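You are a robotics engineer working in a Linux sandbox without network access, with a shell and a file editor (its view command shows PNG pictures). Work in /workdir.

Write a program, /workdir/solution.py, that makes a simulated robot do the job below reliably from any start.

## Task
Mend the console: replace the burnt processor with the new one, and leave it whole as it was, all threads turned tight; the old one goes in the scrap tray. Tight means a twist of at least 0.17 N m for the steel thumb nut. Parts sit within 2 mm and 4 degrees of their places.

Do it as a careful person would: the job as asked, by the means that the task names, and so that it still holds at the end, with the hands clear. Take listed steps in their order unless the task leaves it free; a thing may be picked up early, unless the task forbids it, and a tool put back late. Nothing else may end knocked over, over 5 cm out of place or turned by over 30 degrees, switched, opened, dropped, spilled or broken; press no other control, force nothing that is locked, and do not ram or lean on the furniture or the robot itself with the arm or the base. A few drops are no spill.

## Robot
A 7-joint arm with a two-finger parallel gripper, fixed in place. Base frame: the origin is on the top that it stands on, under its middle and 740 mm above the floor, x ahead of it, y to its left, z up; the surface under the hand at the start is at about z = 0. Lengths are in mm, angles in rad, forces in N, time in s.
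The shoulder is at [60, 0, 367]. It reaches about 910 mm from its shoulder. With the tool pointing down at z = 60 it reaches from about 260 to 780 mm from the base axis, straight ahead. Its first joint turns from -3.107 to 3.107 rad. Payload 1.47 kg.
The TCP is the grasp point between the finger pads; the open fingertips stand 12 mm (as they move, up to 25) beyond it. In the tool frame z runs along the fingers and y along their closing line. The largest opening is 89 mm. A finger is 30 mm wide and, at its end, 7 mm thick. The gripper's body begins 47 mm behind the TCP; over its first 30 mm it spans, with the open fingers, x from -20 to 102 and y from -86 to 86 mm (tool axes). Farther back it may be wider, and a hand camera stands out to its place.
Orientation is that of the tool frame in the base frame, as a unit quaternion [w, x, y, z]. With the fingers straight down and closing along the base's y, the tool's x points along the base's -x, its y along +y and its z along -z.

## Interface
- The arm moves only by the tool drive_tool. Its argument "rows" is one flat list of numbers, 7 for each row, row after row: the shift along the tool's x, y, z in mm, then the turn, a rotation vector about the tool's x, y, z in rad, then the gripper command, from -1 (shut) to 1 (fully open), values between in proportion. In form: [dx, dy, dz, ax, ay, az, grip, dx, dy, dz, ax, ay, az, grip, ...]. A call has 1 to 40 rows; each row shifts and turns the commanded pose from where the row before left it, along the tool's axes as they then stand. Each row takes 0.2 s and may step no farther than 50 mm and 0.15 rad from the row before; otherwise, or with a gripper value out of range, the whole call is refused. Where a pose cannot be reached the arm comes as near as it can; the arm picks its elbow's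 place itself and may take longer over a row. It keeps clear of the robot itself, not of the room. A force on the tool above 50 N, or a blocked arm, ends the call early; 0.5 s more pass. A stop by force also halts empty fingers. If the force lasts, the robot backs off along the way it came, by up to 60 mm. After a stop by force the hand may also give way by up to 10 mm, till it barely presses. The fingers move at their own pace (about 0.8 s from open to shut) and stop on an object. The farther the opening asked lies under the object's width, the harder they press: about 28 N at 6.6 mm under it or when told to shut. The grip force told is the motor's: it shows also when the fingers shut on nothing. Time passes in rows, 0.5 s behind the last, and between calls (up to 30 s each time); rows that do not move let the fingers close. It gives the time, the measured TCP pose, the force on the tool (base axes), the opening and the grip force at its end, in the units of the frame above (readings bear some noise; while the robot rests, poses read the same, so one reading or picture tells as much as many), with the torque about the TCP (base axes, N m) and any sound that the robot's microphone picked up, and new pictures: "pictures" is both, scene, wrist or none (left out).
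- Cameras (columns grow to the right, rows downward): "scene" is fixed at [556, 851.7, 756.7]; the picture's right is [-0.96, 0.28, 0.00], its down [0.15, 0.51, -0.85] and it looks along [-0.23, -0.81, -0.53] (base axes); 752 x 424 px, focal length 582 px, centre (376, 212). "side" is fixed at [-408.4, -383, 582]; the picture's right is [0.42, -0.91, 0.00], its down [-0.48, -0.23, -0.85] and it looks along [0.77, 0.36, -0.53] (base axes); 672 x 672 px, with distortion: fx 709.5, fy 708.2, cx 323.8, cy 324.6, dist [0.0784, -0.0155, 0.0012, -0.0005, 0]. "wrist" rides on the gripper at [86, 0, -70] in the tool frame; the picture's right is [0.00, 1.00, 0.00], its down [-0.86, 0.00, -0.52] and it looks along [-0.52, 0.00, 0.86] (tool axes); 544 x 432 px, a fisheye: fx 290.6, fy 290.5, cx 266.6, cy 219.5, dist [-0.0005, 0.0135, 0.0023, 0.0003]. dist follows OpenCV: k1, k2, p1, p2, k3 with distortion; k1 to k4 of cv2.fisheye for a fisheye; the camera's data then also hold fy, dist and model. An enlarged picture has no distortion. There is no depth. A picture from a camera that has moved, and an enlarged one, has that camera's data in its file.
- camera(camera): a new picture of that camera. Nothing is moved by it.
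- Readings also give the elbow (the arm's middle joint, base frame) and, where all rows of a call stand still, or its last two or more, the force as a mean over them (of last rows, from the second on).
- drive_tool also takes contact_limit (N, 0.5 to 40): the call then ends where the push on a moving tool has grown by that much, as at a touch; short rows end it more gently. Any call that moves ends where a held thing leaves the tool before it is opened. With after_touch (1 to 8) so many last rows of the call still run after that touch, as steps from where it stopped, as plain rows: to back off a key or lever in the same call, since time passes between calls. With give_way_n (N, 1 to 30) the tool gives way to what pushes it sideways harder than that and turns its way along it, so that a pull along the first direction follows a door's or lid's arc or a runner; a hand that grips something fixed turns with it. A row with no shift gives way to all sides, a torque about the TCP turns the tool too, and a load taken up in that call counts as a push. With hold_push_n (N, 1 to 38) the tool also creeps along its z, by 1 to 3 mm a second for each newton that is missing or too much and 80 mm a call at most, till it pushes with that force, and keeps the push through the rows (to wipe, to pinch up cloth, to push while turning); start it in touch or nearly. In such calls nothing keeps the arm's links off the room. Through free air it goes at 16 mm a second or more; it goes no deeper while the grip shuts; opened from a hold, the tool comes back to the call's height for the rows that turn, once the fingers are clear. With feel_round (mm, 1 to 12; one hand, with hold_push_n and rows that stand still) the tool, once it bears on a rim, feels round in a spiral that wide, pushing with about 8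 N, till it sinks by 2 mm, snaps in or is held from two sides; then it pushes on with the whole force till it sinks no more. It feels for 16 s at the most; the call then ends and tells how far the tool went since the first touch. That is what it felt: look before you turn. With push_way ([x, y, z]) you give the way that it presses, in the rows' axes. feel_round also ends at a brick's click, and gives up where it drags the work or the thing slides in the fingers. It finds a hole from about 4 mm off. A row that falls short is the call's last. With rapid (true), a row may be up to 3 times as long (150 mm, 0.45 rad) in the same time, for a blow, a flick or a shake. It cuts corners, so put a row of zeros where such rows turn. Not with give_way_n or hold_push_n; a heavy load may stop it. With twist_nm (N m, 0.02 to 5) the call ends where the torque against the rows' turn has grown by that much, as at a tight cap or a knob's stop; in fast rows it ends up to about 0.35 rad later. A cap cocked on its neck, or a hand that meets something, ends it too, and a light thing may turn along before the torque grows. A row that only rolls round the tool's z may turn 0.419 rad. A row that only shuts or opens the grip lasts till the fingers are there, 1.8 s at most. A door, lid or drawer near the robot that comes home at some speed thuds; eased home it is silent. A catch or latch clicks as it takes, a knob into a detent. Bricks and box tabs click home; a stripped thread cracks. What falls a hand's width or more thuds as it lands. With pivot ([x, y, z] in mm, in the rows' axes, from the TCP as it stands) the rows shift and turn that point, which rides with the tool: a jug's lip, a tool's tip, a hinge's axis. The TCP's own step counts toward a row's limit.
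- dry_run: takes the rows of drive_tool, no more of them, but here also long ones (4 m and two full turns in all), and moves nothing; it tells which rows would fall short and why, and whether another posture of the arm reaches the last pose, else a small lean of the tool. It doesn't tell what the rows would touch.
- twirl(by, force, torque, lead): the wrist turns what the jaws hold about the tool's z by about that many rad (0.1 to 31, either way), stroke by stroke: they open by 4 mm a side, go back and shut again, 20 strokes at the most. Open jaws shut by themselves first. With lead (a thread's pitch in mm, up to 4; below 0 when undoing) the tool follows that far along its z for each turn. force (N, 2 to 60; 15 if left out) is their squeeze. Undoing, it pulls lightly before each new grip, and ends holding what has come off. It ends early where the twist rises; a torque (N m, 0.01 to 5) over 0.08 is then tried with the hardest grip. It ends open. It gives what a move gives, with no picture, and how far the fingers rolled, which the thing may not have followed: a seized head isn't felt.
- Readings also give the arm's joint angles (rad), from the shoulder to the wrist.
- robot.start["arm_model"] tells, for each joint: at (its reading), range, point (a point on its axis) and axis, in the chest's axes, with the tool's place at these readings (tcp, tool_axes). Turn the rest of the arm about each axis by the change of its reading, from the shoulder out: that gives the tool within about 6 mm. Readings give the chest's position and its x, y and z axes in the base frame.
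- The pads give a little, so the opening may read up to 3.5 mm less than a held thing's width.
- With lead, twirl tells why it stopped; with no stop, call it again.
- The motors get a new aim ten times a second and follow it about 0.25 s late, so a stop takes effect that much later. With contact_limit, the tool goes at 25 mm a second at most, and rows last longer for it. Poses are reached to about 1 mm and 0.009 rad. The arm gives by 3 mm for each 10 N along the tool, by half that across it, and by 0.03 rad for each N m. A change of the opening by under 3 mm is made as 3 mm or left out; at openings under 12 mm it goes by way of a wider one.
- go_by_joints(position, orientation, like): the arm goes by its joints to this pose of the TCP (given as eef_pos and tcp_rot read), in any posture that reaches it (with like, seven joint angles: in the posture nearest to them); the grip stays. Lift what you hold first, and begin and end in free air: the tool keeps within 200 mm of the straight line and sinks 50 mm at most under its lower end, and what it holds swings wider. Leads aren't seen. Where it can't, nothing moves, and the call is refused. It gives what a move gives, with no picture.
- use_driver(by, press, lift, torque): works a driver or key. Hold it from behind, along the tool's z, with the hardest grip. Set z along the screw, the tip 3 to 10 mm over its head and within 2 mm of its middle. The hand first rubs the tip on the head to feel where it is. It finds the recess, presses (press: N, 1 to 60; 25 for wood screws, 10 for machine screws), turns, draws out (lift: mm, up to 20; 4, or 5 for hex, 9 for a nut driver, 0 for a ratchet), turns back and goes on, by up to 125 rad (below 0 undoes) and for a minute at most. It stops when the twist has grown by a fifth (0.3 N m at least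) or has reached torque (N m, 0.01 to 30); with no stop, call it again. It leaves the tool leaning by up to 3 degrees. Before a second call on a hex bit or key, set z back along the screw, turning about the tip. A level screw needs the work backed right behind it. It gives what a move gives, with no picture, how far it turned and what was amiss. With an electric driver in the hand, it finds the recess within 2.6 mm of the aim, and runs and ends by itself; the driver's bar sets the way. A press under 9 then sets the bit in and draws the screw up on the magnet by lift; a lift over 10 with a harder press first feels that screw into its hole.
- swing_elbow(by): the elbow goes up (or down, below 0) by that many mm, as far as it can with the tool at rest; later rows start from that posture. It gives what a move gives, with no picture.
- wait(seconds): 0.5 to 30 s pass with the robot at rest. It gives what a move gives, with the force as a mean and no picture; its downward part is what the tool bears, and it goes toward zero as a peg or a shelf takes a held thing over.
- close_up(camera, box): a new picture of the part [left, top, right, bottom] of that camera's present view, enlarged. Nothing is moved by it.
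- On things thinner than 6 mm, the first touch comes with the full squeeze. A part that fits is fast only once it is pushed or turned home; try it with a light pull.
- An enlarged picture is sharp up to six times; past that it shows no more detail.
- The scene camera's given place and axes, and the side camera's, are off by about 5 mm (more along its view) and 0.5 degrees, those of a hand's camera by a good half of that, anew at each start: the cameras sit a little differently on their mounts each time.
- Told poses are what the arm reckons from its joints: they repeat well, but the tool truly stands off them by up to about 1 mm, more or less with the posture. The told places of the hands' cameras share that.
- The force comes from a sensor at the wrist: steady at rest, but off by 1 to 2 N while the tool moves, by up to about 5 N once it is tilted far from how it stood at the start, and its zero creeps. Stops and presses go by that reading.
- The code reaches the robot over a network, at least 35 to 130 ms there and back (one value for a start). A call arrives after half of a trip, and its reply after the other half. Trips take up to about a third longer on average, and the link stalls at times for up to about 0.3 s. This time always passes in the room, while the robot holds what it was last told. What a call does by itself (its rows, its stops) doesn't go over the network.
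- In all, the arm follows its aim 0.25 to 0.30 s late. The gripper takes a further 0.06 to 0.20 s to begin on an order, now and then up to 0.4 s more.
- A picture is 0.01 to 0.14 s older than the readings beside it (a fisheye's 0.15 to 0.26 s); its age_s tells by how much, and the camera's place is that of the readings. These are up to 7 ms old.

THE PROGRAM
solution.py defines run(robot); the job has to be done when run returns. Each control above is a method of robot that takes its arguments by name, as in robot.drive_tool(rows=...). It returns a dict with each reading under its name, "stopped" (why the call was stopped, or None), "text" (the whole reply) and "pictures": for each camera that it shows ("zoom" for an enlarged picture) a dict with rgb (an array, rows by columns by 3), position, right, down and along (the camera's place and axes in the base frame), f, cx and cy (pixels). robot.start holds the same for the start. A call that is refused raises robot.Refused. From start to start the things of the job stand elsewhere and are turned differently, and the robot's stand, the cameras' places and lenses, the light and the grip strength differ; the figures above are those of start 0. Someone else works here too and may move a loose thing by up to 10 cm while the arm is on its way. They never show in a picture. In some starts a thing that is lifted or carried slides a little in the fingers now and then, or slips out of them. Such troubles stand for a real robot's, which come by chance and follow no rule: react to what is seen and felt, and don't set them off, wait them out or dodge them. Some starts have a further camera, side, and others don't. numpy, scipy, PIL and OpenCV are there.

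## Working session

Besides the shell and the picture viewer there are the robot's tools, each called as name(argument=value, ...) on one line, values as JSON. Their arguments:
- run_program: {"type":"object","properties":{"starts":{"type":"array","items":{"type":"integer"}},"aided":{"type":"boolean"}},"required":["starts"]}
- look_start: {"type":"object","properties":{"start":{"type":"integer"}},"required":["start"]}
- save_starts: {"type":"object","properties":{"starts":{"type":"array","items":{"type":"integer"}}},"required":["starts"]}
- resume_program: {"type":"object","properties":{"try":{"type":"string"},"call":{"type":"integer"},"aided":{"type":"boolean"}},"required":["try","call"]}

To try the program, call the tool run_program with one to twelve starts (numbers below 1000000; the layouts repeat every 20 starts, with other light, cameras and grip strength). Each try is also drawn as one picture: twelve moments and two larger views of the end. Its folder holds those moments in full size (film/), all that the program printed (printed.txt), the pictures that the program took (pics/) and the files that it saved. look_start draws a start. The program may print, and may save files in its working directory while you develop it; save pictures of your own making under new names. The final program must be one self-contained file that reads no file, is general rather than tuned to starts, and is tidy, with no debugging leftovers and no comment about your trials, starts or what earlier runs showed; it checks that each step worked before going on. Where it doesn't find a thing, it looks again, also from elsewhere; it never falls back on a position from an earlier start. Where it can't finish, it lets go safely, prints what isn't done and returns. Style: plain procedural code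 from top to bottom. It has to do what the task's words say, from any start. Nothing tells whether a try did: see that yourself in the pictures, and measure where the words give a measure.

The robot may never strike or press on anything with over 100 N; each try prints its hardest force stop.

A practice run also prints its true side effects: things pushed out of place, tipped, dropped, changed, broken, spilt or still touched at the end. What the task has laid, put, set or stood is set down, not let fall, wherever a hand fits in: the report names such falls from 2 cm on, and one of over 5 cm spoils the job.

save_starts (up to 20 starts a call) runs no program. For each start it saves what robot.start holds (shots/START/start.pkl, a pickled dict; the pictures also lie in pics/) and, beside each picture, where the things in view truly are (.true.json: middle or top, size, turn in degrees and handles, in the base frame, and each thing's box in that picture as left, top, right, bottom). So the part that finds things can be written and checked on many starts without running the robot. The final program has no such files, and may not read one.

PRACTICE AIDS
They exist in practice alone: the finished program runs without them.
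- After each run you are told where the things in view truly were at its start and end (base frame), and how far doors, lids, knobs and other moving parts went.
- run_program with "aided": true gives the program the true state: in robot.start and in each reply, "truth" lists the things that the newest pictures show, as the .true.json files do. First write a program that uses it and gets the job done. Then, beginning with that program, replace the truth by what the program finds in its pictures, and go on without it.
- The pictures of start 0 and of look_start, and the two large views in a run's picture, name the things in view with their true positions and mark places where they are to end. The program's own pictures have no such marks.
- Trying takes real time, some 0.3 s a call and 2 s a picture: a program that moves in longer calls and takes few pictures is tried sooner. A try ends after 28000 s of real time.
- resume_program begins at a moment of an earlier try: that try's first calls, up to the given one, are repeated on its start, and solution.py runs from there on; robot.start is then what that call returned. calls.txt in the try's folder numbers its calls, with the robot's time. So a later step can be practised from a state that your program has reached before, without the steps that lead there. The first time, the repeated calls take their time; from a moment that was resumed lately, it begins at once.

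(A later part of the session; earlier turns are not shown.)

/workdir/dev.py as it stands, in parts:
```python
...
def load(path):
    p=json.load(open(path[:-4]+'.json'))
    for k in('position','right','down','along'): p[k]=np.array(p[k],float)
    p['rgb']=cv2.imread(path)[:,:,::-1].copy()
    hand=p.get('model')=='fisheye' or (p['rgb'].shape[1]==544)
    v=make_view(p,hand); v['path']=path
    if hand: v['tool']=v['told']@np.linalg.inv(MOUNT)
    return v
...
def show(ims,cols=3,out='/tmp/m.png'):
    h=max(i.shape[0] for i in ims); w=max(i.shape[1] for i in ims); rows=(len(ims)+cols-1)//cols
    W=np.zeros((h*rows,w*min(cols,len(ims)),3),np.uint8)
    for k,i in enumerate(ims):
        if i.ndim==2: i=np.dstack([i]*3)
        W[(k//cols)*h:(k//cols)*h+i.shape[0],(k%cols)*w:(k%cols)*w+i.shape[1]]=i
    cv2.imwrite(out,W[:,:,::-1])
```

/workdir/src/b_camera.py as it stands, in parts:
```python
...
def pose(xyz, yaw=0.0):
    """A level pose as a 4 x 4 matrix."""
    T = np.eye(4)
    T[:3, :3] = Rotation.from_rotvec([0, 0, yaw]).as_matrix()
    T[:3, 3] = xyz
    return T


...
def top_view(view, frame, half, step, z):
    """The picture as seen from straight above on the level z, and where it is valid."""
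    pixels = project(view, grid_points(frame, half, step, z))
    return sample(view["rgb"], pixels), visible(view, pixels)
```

View /tmp/m.png

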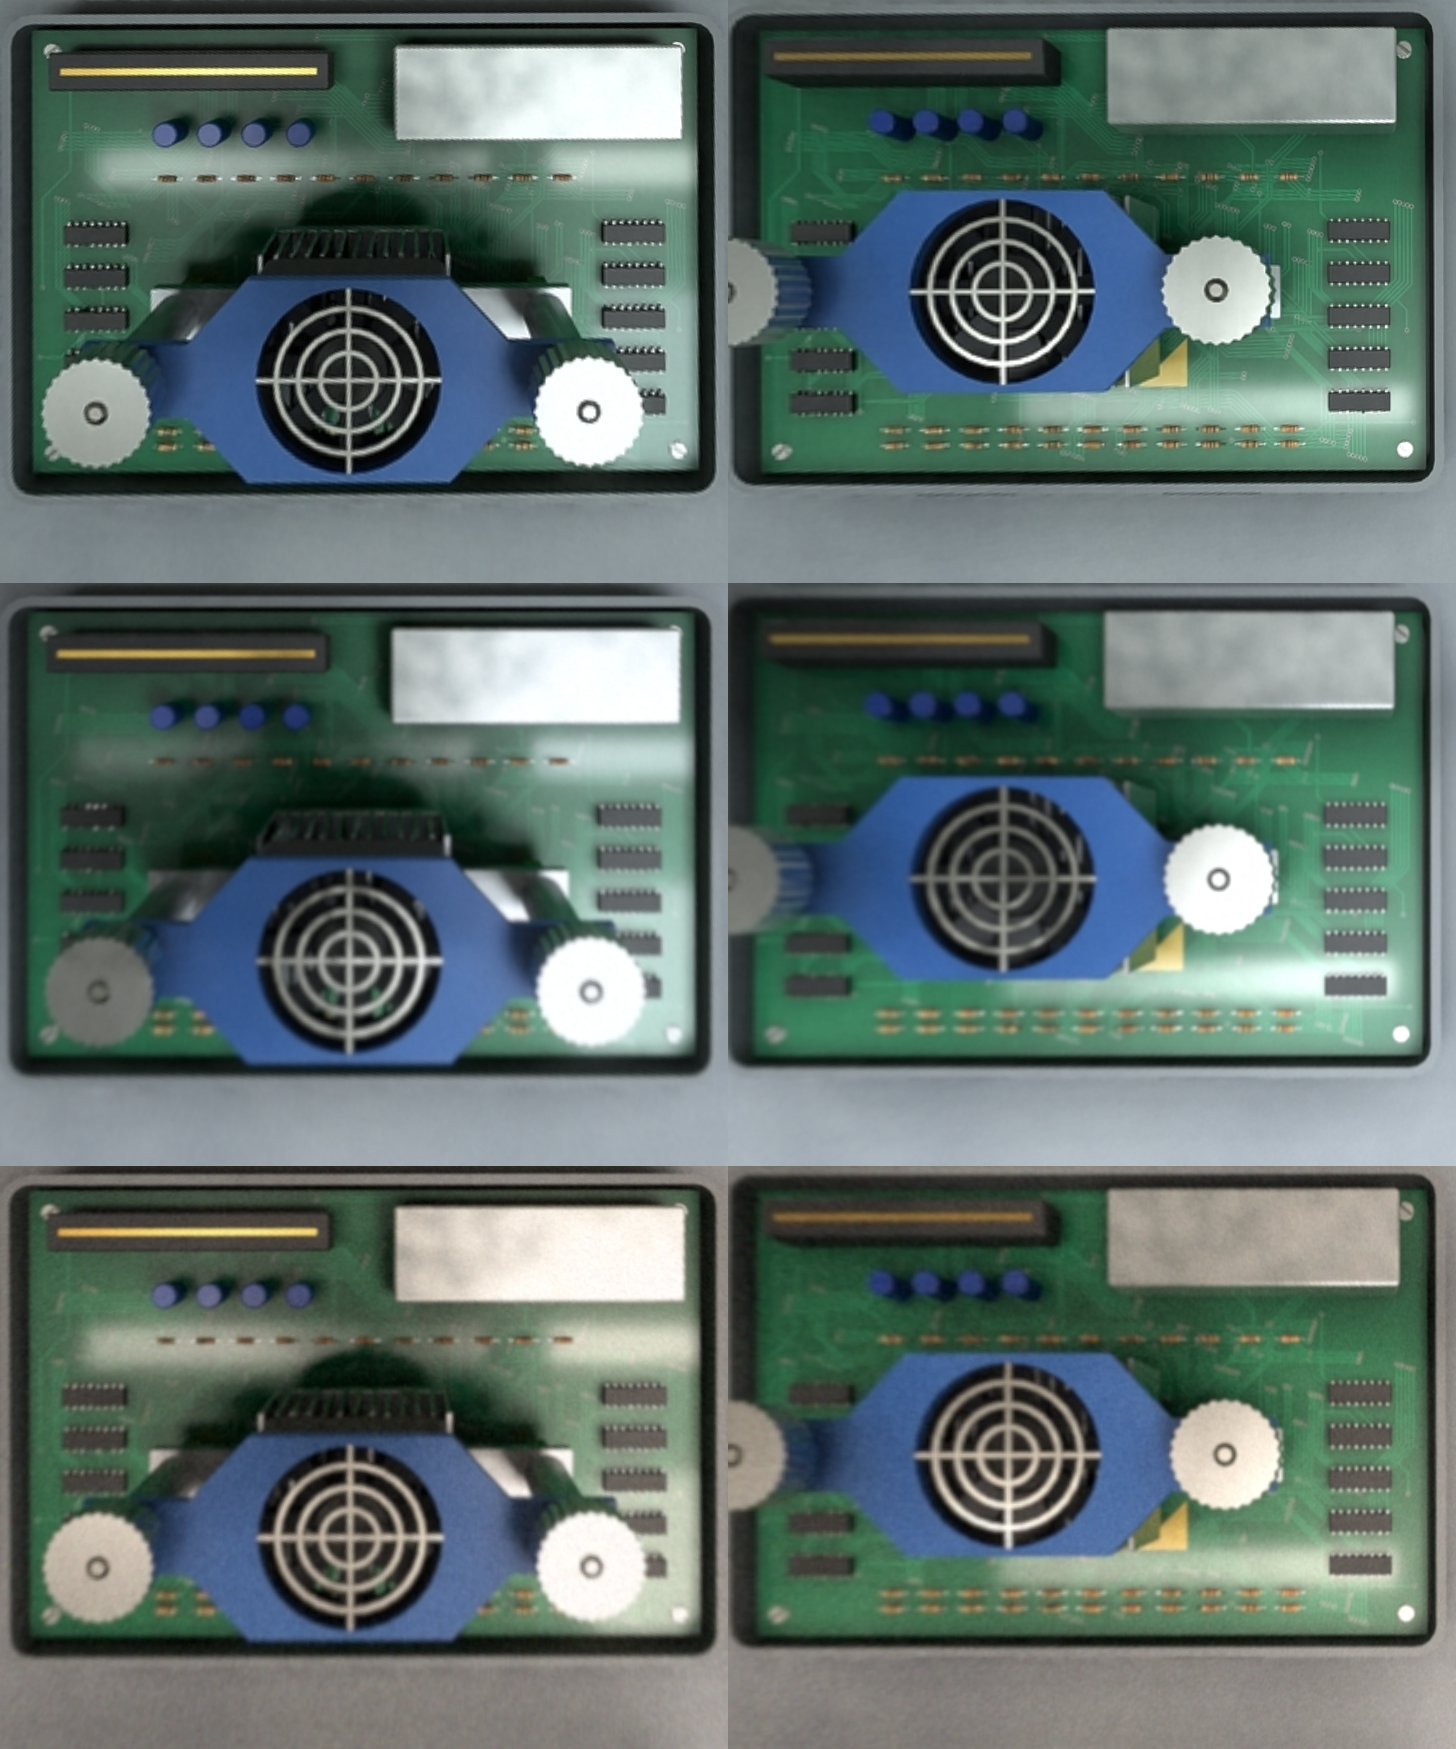

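```bash
cd /workdir; mv src/c_board.py old_board.py
cat >> dev.py <<'E'
def gridview(v,T,half,step,z,tick=10):
    im=top_view(v,T,half,step,z)[0][::-1].copy()
    for x in range(-int(half[0]//tick)*tick,int(half[0])+1,tick):
        for y in range(-int(half[1]//tick)*tick,int(half[1]//tick)*tick+1,tick):
            c=(int(round((x+half[0])/step)),im.shape[0]-1-int(round((y+half[1])/step)))
            cv2.drawMarker(im,c,(255,0,0) if x and y else (255,255,0),cv2.MARKER_CROSS,5)
    return im
def pic(run,n): return load(glob.glob(f'/workdir/runs/{run}*/pics/{n:03d}_[zw]*.png')[0])
E
cat > t2.py <<'E'
exec(open('dev.py').read())
STATE['mount_error']=pickle.load(open('cal.pkl','rb'))[0]
h=np.radians(45)
ims=[gridview(pic('005',92),pose([447.4,32.1,0],h),(70,32),0.1,15),
 gridview(pic('005',119),pose([505,-9.4,0],h),(70,32),0.1,26),
 np.hstack([gridview(pic('006',162),pose([379.9,85.9,0],h),(32,32),0.1,18),gridview(pic('004',42),pose([292.5,74.2,0],h),(16,16),0.05,13,5)])]
show(ims,1)
E
python3 t2.py
```

```text
(no output)
```

View /tmp/m.png

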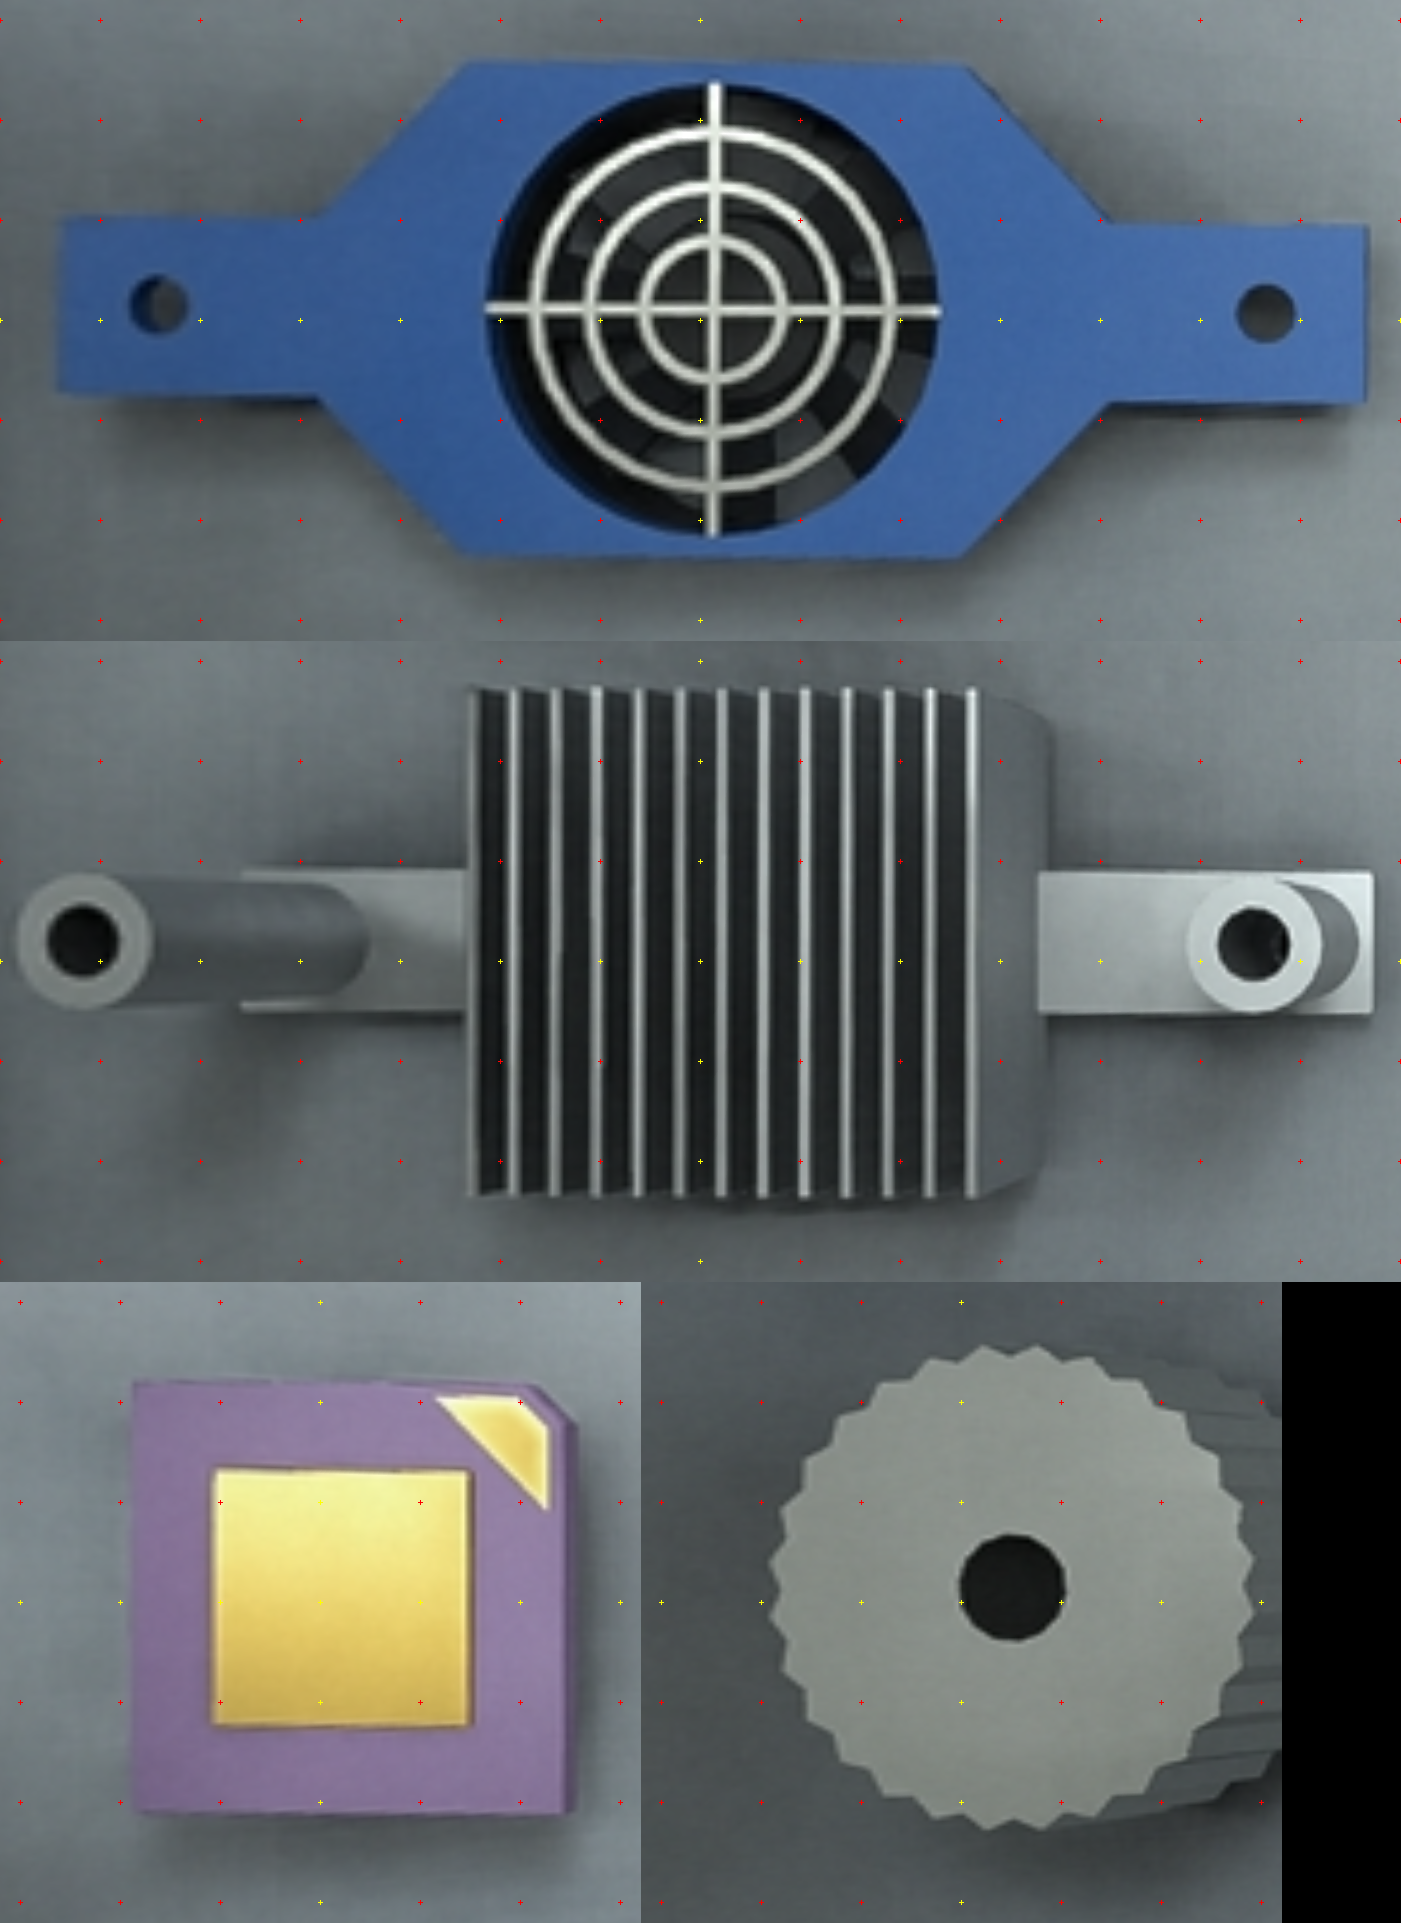

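```bash
cd /workdir && ls -la && cat lib0.py && cat dev.py && cat src/a_head.py src/b_camera.py
```

```text
total 88
drwxr-xr-x  7 agent agent 4096 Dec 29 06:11 .
drwxr-xr-x 22 root  root  4096 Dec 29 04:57 ..
-rw-r--r--  1 agent agent 1904 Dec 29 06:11 cal.pkl
-rw-r--r--  1 agent agent 1847 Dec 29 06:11 dev.py
-rw-r--r--  1 agent agent 6406 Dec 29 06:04 lib0.py
-rw-r--r--  1 agent agent  817 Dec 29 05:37 mont.py
-rw-r--r--  1 agent agent 4253 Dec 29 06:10 old_board.py
drwxr-xr-x  2 agent agent 4096 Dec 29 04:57 pics
drwxr-xr-x 19 agent agent 4096 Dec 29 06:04 runs
drwxr-xr-x 22 agent agent 4096 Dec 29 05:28 shots
-rw-r--r--  1 agent agent 8246 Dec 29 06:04 solution.py
drwxr-xr-x  2 agent agent 4096 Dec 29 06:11 src
drwxr-xr-x  3 agent agent 4096 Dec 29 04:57 start0
-rw-r--r--  1 agent agent  761 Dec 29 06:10 t1.py
-rw-r--r--  1 agent agent  389 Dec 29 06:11 t2.py
-rw-r--r--  1 agent agent  762 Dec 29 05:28 tab.py
-rw-r--r--  1 agent agent  657 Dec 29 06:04 vis0.py
import numpy as np, cv2, pickle
from scipy.spatial.transform import Rotation as Rot
S={}
def note(r):
    S['r']=r
    S['p']=np.array(r['eef_pos'],float); q=r['tcp_rot']; S['R']=Rot.from_quat([q[1],q[2],q[3],q[0]]).as_matrix()
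    return r
def down(yaw,tilt=0.0):
    # tool x heading = yaw
    c,s=np.cos(yaw),np.sin(yaw)
    R=np.array([[c,s,0],[s,-c,0],[0,0,-1.]])
    return R@Rot.from_rotvec([0,tilt,0]).as_matrix()
def rows_to(p0,R0,p1,R1,grip,step=45,turn=0.14):
    rv=Rot.from_matrix(R0.T@R1).as_rotvec(); d=np.array(p1,float)-p0
    n=max(1,int(np.ceil(max(np.linalg.norm(d)/step,np.linalg.norm(rv)/turn))))
    rows=[];R=R0.copy()
    for i in range(n):
        rows.append(list(R.T@d/n)+list(rv/n)+[grip]); R=R@Rot.from_rotvec(rv/n).as_matrix()
    return rows
def move(robot,p,R=None,grip=1,step=45,**k):
    R=S['R'] if R is None else R
    rows=rows_to(S['p'],S['R'],p,R,grip,step)
    for i in range(0,len(rows),40):
        r=note(robot.drive_tool(rows=[float(x) for row in rows[i:i+40] for x in row],**k))
        if r['stopped']: print('STOP',r['stopped']); break
    return r
def thing(r,name):
    return [t for t in r['truth'] if t['name']==name]
def fk(q):
    m=S['arm']; T=np.eye(4)
    for a,p,qi,q0 in zip(m['axis'],m['point'],q,m['at']):
        a=np.array(a)/np.linalg.norm(a); R=Rot.from_rotvec(a*(qi-q0)).as_matrix(); M=np.eye(4); M[:3,:3]=R; M[:3,3]=np.array(p)-R@p; T=T@M
    return T[:3,:3]@m['tcp']+T[:3,3]+S['chest'], T[:3,:3]@np.array(m['tool_axes']).T
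def wrap(a): return (a+np.pi)%(2*np.pi)-np.pi
def posture(p,R):
    from scipy.optimize import least_squares
    az=np.arctan2(p[1],p[0]-60); j7=wrap(az-np.arctan2(R[1,0],R[0,0]))
    def f(x):
        q=[x[0],x[1],0,x[2],x[3],x[4],x[5]]; P,Q=fk(q)
        return np.r_[P-p,300*Rot.from_matrix(Q.T@R).as_rotvec()]
    s=least_squares(f,[az,0.2,1.9,0,1.0,j7]); x=s.x
    return [float(v) for v in [x[0],x[1],0,x[2],x[3],x[4],x[5]]],np.linalg.norm(s.fun)
def quat(R):
    q=Rot.from_matrix(R).as_quat(); return [float(q[3]),float(q[0]),float(q[1]),float(q[2])]
def joints(robot,p,R):
    p=np.array(p,float); q,e=posture(p,R)
    r=note(robot.go_by_joints(position=[float(x) for x in p],orientation=quat(R),like=q))
    return r
def brief(tag,r):
    skip=('chest','elbow','joints allow')
    print(tag,'|',' | '.join(l for l in r['text'].split('\n') if not l.startswith(skip)))
def init(robot):
    r=note(robot.start)
    if 'arm_model' in r: S['arm']=r['arm_model']
    else: S['arm']={'at': [-0.80547, -0.17506, 0.24679, 2.15164, 0.04695, 1.16012, 2.56075], 'range': [[-3.05433, 3.05433], [-2.02458, 2.05949], [-3.05433, 3.05433], [-0.05236, 3.15905], [-3.05433, 3.05433], [-1.65806, 3.10669], [-3.05433, 3.05433]], 'point': [[60.0, 0.0, 0.0], [60.0, 0.0, 0.0], [24.7, 36.8, 288.6], [68.6, 9.5, 297.4], [359.0, -176.8, 231.7], [359.0, -176.8, 231.7], [422.5, -218.5, 134.7]], 'axis': [[0.0, 0.0, 1.0], [0.7212, 0.6927, 0.0], [-0.1206, 0.1256, 0.9847], [0.5327, 0.8452, -0.0425], [0.7665, -0.5032, -0.3992], [0.549, 0.8358, 0.0004], [0.0003, 0.0003, -1.0]], 'slides': [False, False, False, False, False, False, False], 'tcp': [422.5, -218.4, -15.1], 'tool_axes': [[-1.0, 0.0003, -0.0003], [0.0003, 1.0, 0.0003], [0.0003, 0.0003, -1.0]]}
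    S['chest']=np.array([0,0,367.])
    return r
def still(robot,grip,n=2,**k):
    return note(robot.drive_tool(rows=[0,0,0,0,0,0,grip]*n,**k))
def G(w): return float(np.clip(2*w/88.7-1,-1,1))

def tip(w): return 12+55*np.cos(np.arcsin((w/2-8.9)/55))-42.04
def settle(robot,p,R,grip,n=2,**k):
    r=move(robot,p,R,grip,**k)
    for i in range(n):
        if np.linalg.norm(S['p']-p)<0.6: break
        r=move(robot,p,R,grip)
    return r
def zoomat(robot,cam,P,half):
    pic=robot.start['pictures'][cam] if cam!='wrist' else None
    d=np.array(P)-pic['position']; z=d@pic['along']; u=pic['cx']+pic['f']*(d@pic['right'])/z; v=pic['cy']+pic['f']*(d@pic['down'])/z
    h=half*pic['f']/z
    return robot.close_up(camera=cam,box=[int(u-h),int(v-h),int(u+h),int(v+h)])
def sync(): S['c']=S['p'].copy(); S['cR']=S['R'].copy()
def go(robot,p,R=None,grip=1,step=45,**k):
    R=S['cR'] if R is None else R; p=np.array(p,float); c0=S['c']
    rows=rows_to(c0,S['cR'],p,R,grip,step)
    r=note(robot.drive_tool(rows=[float(x) for row in rows for x in row],**k))
    if r['stopped']:
        d=(p-c0)/max(np.linalg.norm(p-c0),1e-9); S['c']=c0+d*((S['p']-c0)@d)
    else: S['c']=p; S['cR']=R
    return r
def gj(robot,p,R):
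    r=joints(robot,p,R); S['c']=np.array(p,float); S['cR']=R; return r
def b(tag,r):
    extra=[l for l in r['text'].split('\n') if not l.startswith(('time','eef_pos','tcp_rot','ft_','mean force','grip_w','grasp_f','joint','elbow','chest'))]
    e=Rot.from_matrix(S['R']@S['cR'].T).as_rotvec()
    print(tag,r['time'],r['eef_pos'],'err',np.round(S['p']-S['c'],1),np.round(e*1000).astype(int),'F',r.get('mean force',r['ft_force']),'T',r['ft_torque'],'w',r['grip_width'],' | '.join(x[:150] for x in extra))
def tr(r,*names):
    print('   ',[(t['name'],t['centre'],t['yaw'],t['tilt']) for t in r['truth'] if t['name'] in names])
def zs(robot,P,half):
    pic={'position': np.array([-408.4, -383. ,  582. ]), 'right': np.array([ 0.4238, -0.9058,  0.    ]), 'down': np.array([-0.4836, -0.2262, -0.8456]), 'along': np.array([ 0.7659,  0.3583, -0.5339]), 'f': 709.5, 'cx': 323.8, 'cy': 324.6}
    d=np.array(P)-pic['position']; z=d@pic['along']; u=pic['cx']+pic['f']*(d@pic['right'])/z; v=pic['cy']+pic['f']*(d@pic['down'])/z
    h=half*pic['f']/z
    return robot.close_up(camera='side',box=[int(u-h),int(v-h),int(u+h),int(v+h)])
def j7_of(p,R): return wrap(np.arctan2(p[1],p[0]-60)-np.arctan2(R[1,0],R[0,0]))
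def sweep(robot,p,heading,grip):
    p=np.array(p,float); c=S['c']; R=S['cR']
    a0,a1=np.arctan2(c[1],c[0]-60),np.arctan2(p[1],p[0]-60); r0,r1=np.hypot(c[0]-60,c[1]),np.hypot(p[0]-60,p[1])
    k0,k1=j7_of(c,R),wrap(a1-heading)
    n=int(np.ceil(max(np.hypot(r1-r0,max(r0,r1)*(a1-a0))/44+abs(p[2]-c[2])/44,abs((a1-k1)-(a0-k0))/0.13,1)))
    rows=[]
    for i in range(1,n+1):
        t=i/n; a=a0+t*(a1-a0); r=r0+t*(r1-r0); q=np.array([60+r*np.cos(a),r*np.sin(a),c[2]+0]); q[2]=S['c'][2]+t*(p[2]-S['c'][2]); Q=down(a-(k0+t*(k1-k0)))
        rows+=list(R.T@(q-c))+list(Rot.from_matrix(R.T@Q).as_rotvec())+[grip]; c,R=q,Q
    for i in range(0,len(rows),280): r=note(robot.drive_tool(rows=[float(x) for x in rows[i:i+280]]))
    S['c'],S['cR']=c,R
    return r
import glob,json,time,pickle,sys
for _f in sorted(glob.glob('/workdir/src/[a-e]_*.py')): exec(compile(open(_f).read(),_f,'exec'))
def load(path):
    p=json.load(open(path[:-4]+'.json'))
    for k in('position','right','down','along'): p[k]=np.array(p[k],float)
    p['rgb']=cv2.imread(path)[:,:,::-1].copy()
    hand=p.get('model')=='fisheye' or (p['rgb'].shape[1]==544)
    v=make_view(p,hand); v['path']=path
    if hand: v['tool']=v['told']@np.linalg.inv(MOUNT)
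    return v
_s=np.sin(np.radians(31.2)); _c=np.cos(np.radians(31.2))
MOUNT=np.array([[0,-_c,-_s,86.2],[1,0,0,0],[0,-_s,_c,-69.8],[0,0,0,1.]])
def truth(s):
    th={}
    for f in sorted(glob.glob(f'/workdir/shots/{s%20}/pics/*.true.json')):
        for t in json.load(open(f))['things']:
            if 'centre' in t or 'top' in t: th.setdefault(t['name'],t)
    return th
def true_console(s):
    f=truth(s)['cooling fan']; return pose([*f['centre'][:2],0],np.radians(f['yaw']+180))
def show(ims,cols=3,out='/tmp/m.png'):
    h=max(i.shape[0] for i in ims); w=max(i.shape[1] for i in ims); rows=(len(ims)+cols-1)//cols
    W=np.zeros((h*rows,w*min(cols,len(ims)),3),np.uint8)
    for k,i in enumerate(ims):
        if i.ndim==2: i=np.dstack([i]*3)
        W[(k//cols)*h:(k//cols)*h+i.shape[0],(k%cols)*w:(k%cols)*w+i.shape[1]]=i
    cv2.imwrite(out,W[:,:,::-1])
def gridview(v,T,half,step,z,tick=10):
    im=top_view(v,T,half,step,z)[0][::-1].copy()
    for x in range(-int(half[0]//tick)*tick,int(half[0])+1,tick):
        for y in range(-int(half[1]//tick)*tick,int(half[1]//tick)*tick+1,tick):
            c=(int(round((x+half[0])/step)),im.shape[0]-1-int(round((y+half[1])/step)))
            cv2.drawMarker(im,c,(255,0,0) if x and y else (255,255,0),cv2.MARKER_CROSS,5)
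    return im
def pic(run,n): return load(glob.glob(f'/workdir/runs/{run}*/pics/{n:03d}_[zw]*.png')[0])
import cv2
import numpy as np
from scipy.optimize import least_squares
from scipy.spatial.transform import Rotation
PIXEL_SHIFT = 0.0
BOARD_Z = 14.0
STATE = {"mount_error": np.eye(4)}
# ---------------------------------------------------------------- poses and cameras

def wrap(angle, period=2 * np.pi):
    return (angle + period / 2) % period - period / 2


def pose(xyz, yaw=0.0):
    """A level pose as a 4 x 4 matrix."""
    T = np.eye(4)
    T[:3, :3] = Rotation.from_rotvec([0, 0, yaw]).as_matrix()
    T[:3, 3] = xyz
    return T


def motion(shift=(0, 0, 0), turn=(0, 0, 0)):
    T = np.eye(4)
    T[:3, :3] = Rotation.from_rotvec(turn).as_matrix()
    T[:3, 3] = shift
    return T


def yaw_of(T):
    return np.arctan2(T[1, 0], T[0, 0])


def tilt_of(T):
    return np.arccos(np.clip(T[2, 2], -1, 1))


def apply(T, points):
    return np.asarray(points, float) @ T[:3, :3].T + T[:3, 3]


def make_view(picture, on_hand):
    """A picture with its told camera pose."""
    T = np.eye(4)
    axes = np.column_stack([picture["right"], picture["down"], picture["along"]])
    T[:3, :3] = Rotation.from_matrix(axes).as_matrix()
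    T[:3, 3] = picture["position"]
    return dict(picture, told=T, on_hand=on_hand)


def camera_pose(view):
    return view["told"] @ STATE["mount_error"] if view["on_hand"] else view["told"]


def project(view, points):
    """Pixels of points of the base frame; points behind the camera land far outside."""
    local = apply(np.linalg.inv(camera_pose(view)), points)
    depth = np.maximum(local[..., 2], 1e-3)
    x, y = local[..., 0] / depth, local[..., 1] / depth
    r2 = x * x + y * y
    k = view.get("dist")
    if view.get("model") == "fisheye":
        r = np.sqrt(r2) + 1e-9
        t = np.arctan(r)
        scale = t * (1 + k[0] * t ** 2 + k[1] * t ** 4 + k[2] * t ** 6 + k[3] * t ** 8) / r
        x, y = x * scale, y * scale
    elif k is not None:
        r2 = np.minimum(r2, 1.5)
        scale = 1 + k[0] * r2 + k[1] * r2 ** 2 + k[4] * r2 ** 3
        x, y = (x * scale + 2 * k[2] * x * y + k[3] * (r2 + 2 * x * x),
                y * scale + k[2] * (r2 + 2 * y * y) + 2 * k[3] * x * y)
    pixels = np.stack([view["f"] * x + view["cx"], view.get("fy", view["f"]) * y + view["cy"]], -1)
    pixels[local[..., 2] < 1] = -1e4
    return np.clip(pixels + PIXEL_SHIFT, -1e4, 1e4)


def to_plane(view, pixels, z):
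    """Where the rays of an undistorted picture's pixels meet the level z."""
    T = camera_pose(view)
    pixels = pixels - PIXEL_SHIFT
    rays = np.column_stack([(pixels[:, 0] - view["cx"]) / view["f"], (pixels[:, 1] - view["cy"]) / view["f"],
                            np.ones(len(pixels))]) @ T[:3, :3].T
    return T[:3, 3] + rays * ((z - T[2, 3]) / rays[:, 2])[:, None]


def grid_points(frame, half, step, z):
    """Points of a level grid round a frame's origin: columns along its x, rows along its y."""
    x, y = np.meshgrid(np.arange(-half[0], half[0] + step / 2, step), np.arange(-half[1], half[1] + step / 2, step))
    points = apply(frame, np.stack([x, y, 0 * x], -1))
    points[..., 2] = z
    return points


def sample(image, pixels):
    pixels = pixels.astype(np.float32)
    return cv2.remap(image, pixels[..., 0], pixels[..., 1], cv2.INTER_LINEAR, borderMode=cv2.BORDER_REPLICATE)


def visible(view, pixels):
    """Which pixels lie in the picture and off the hand."""
    height, width = view["rgb"].shape[:2]
    u, v = pixels[..., 0], pixels[..., 1]
    inside = (u > 2) & (u < width - 3) & (v > 2) & (v < height - 3)
    if "hidden" in view:
        inside &= view["hidden"][np.clip(v, 0, height - 1).astype(int), np.clip(u, 0, width - 1).astype(int)] == 0
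    return inside


def top_view(view, frame, half, step, z):
    """The picture as seen from straight above on the level z, and where it is valid."""
    pixels = project(view, grid_points(frame, half, step, z))
    return sample(view["rgb"], pixels), visible(view, pixels)
```

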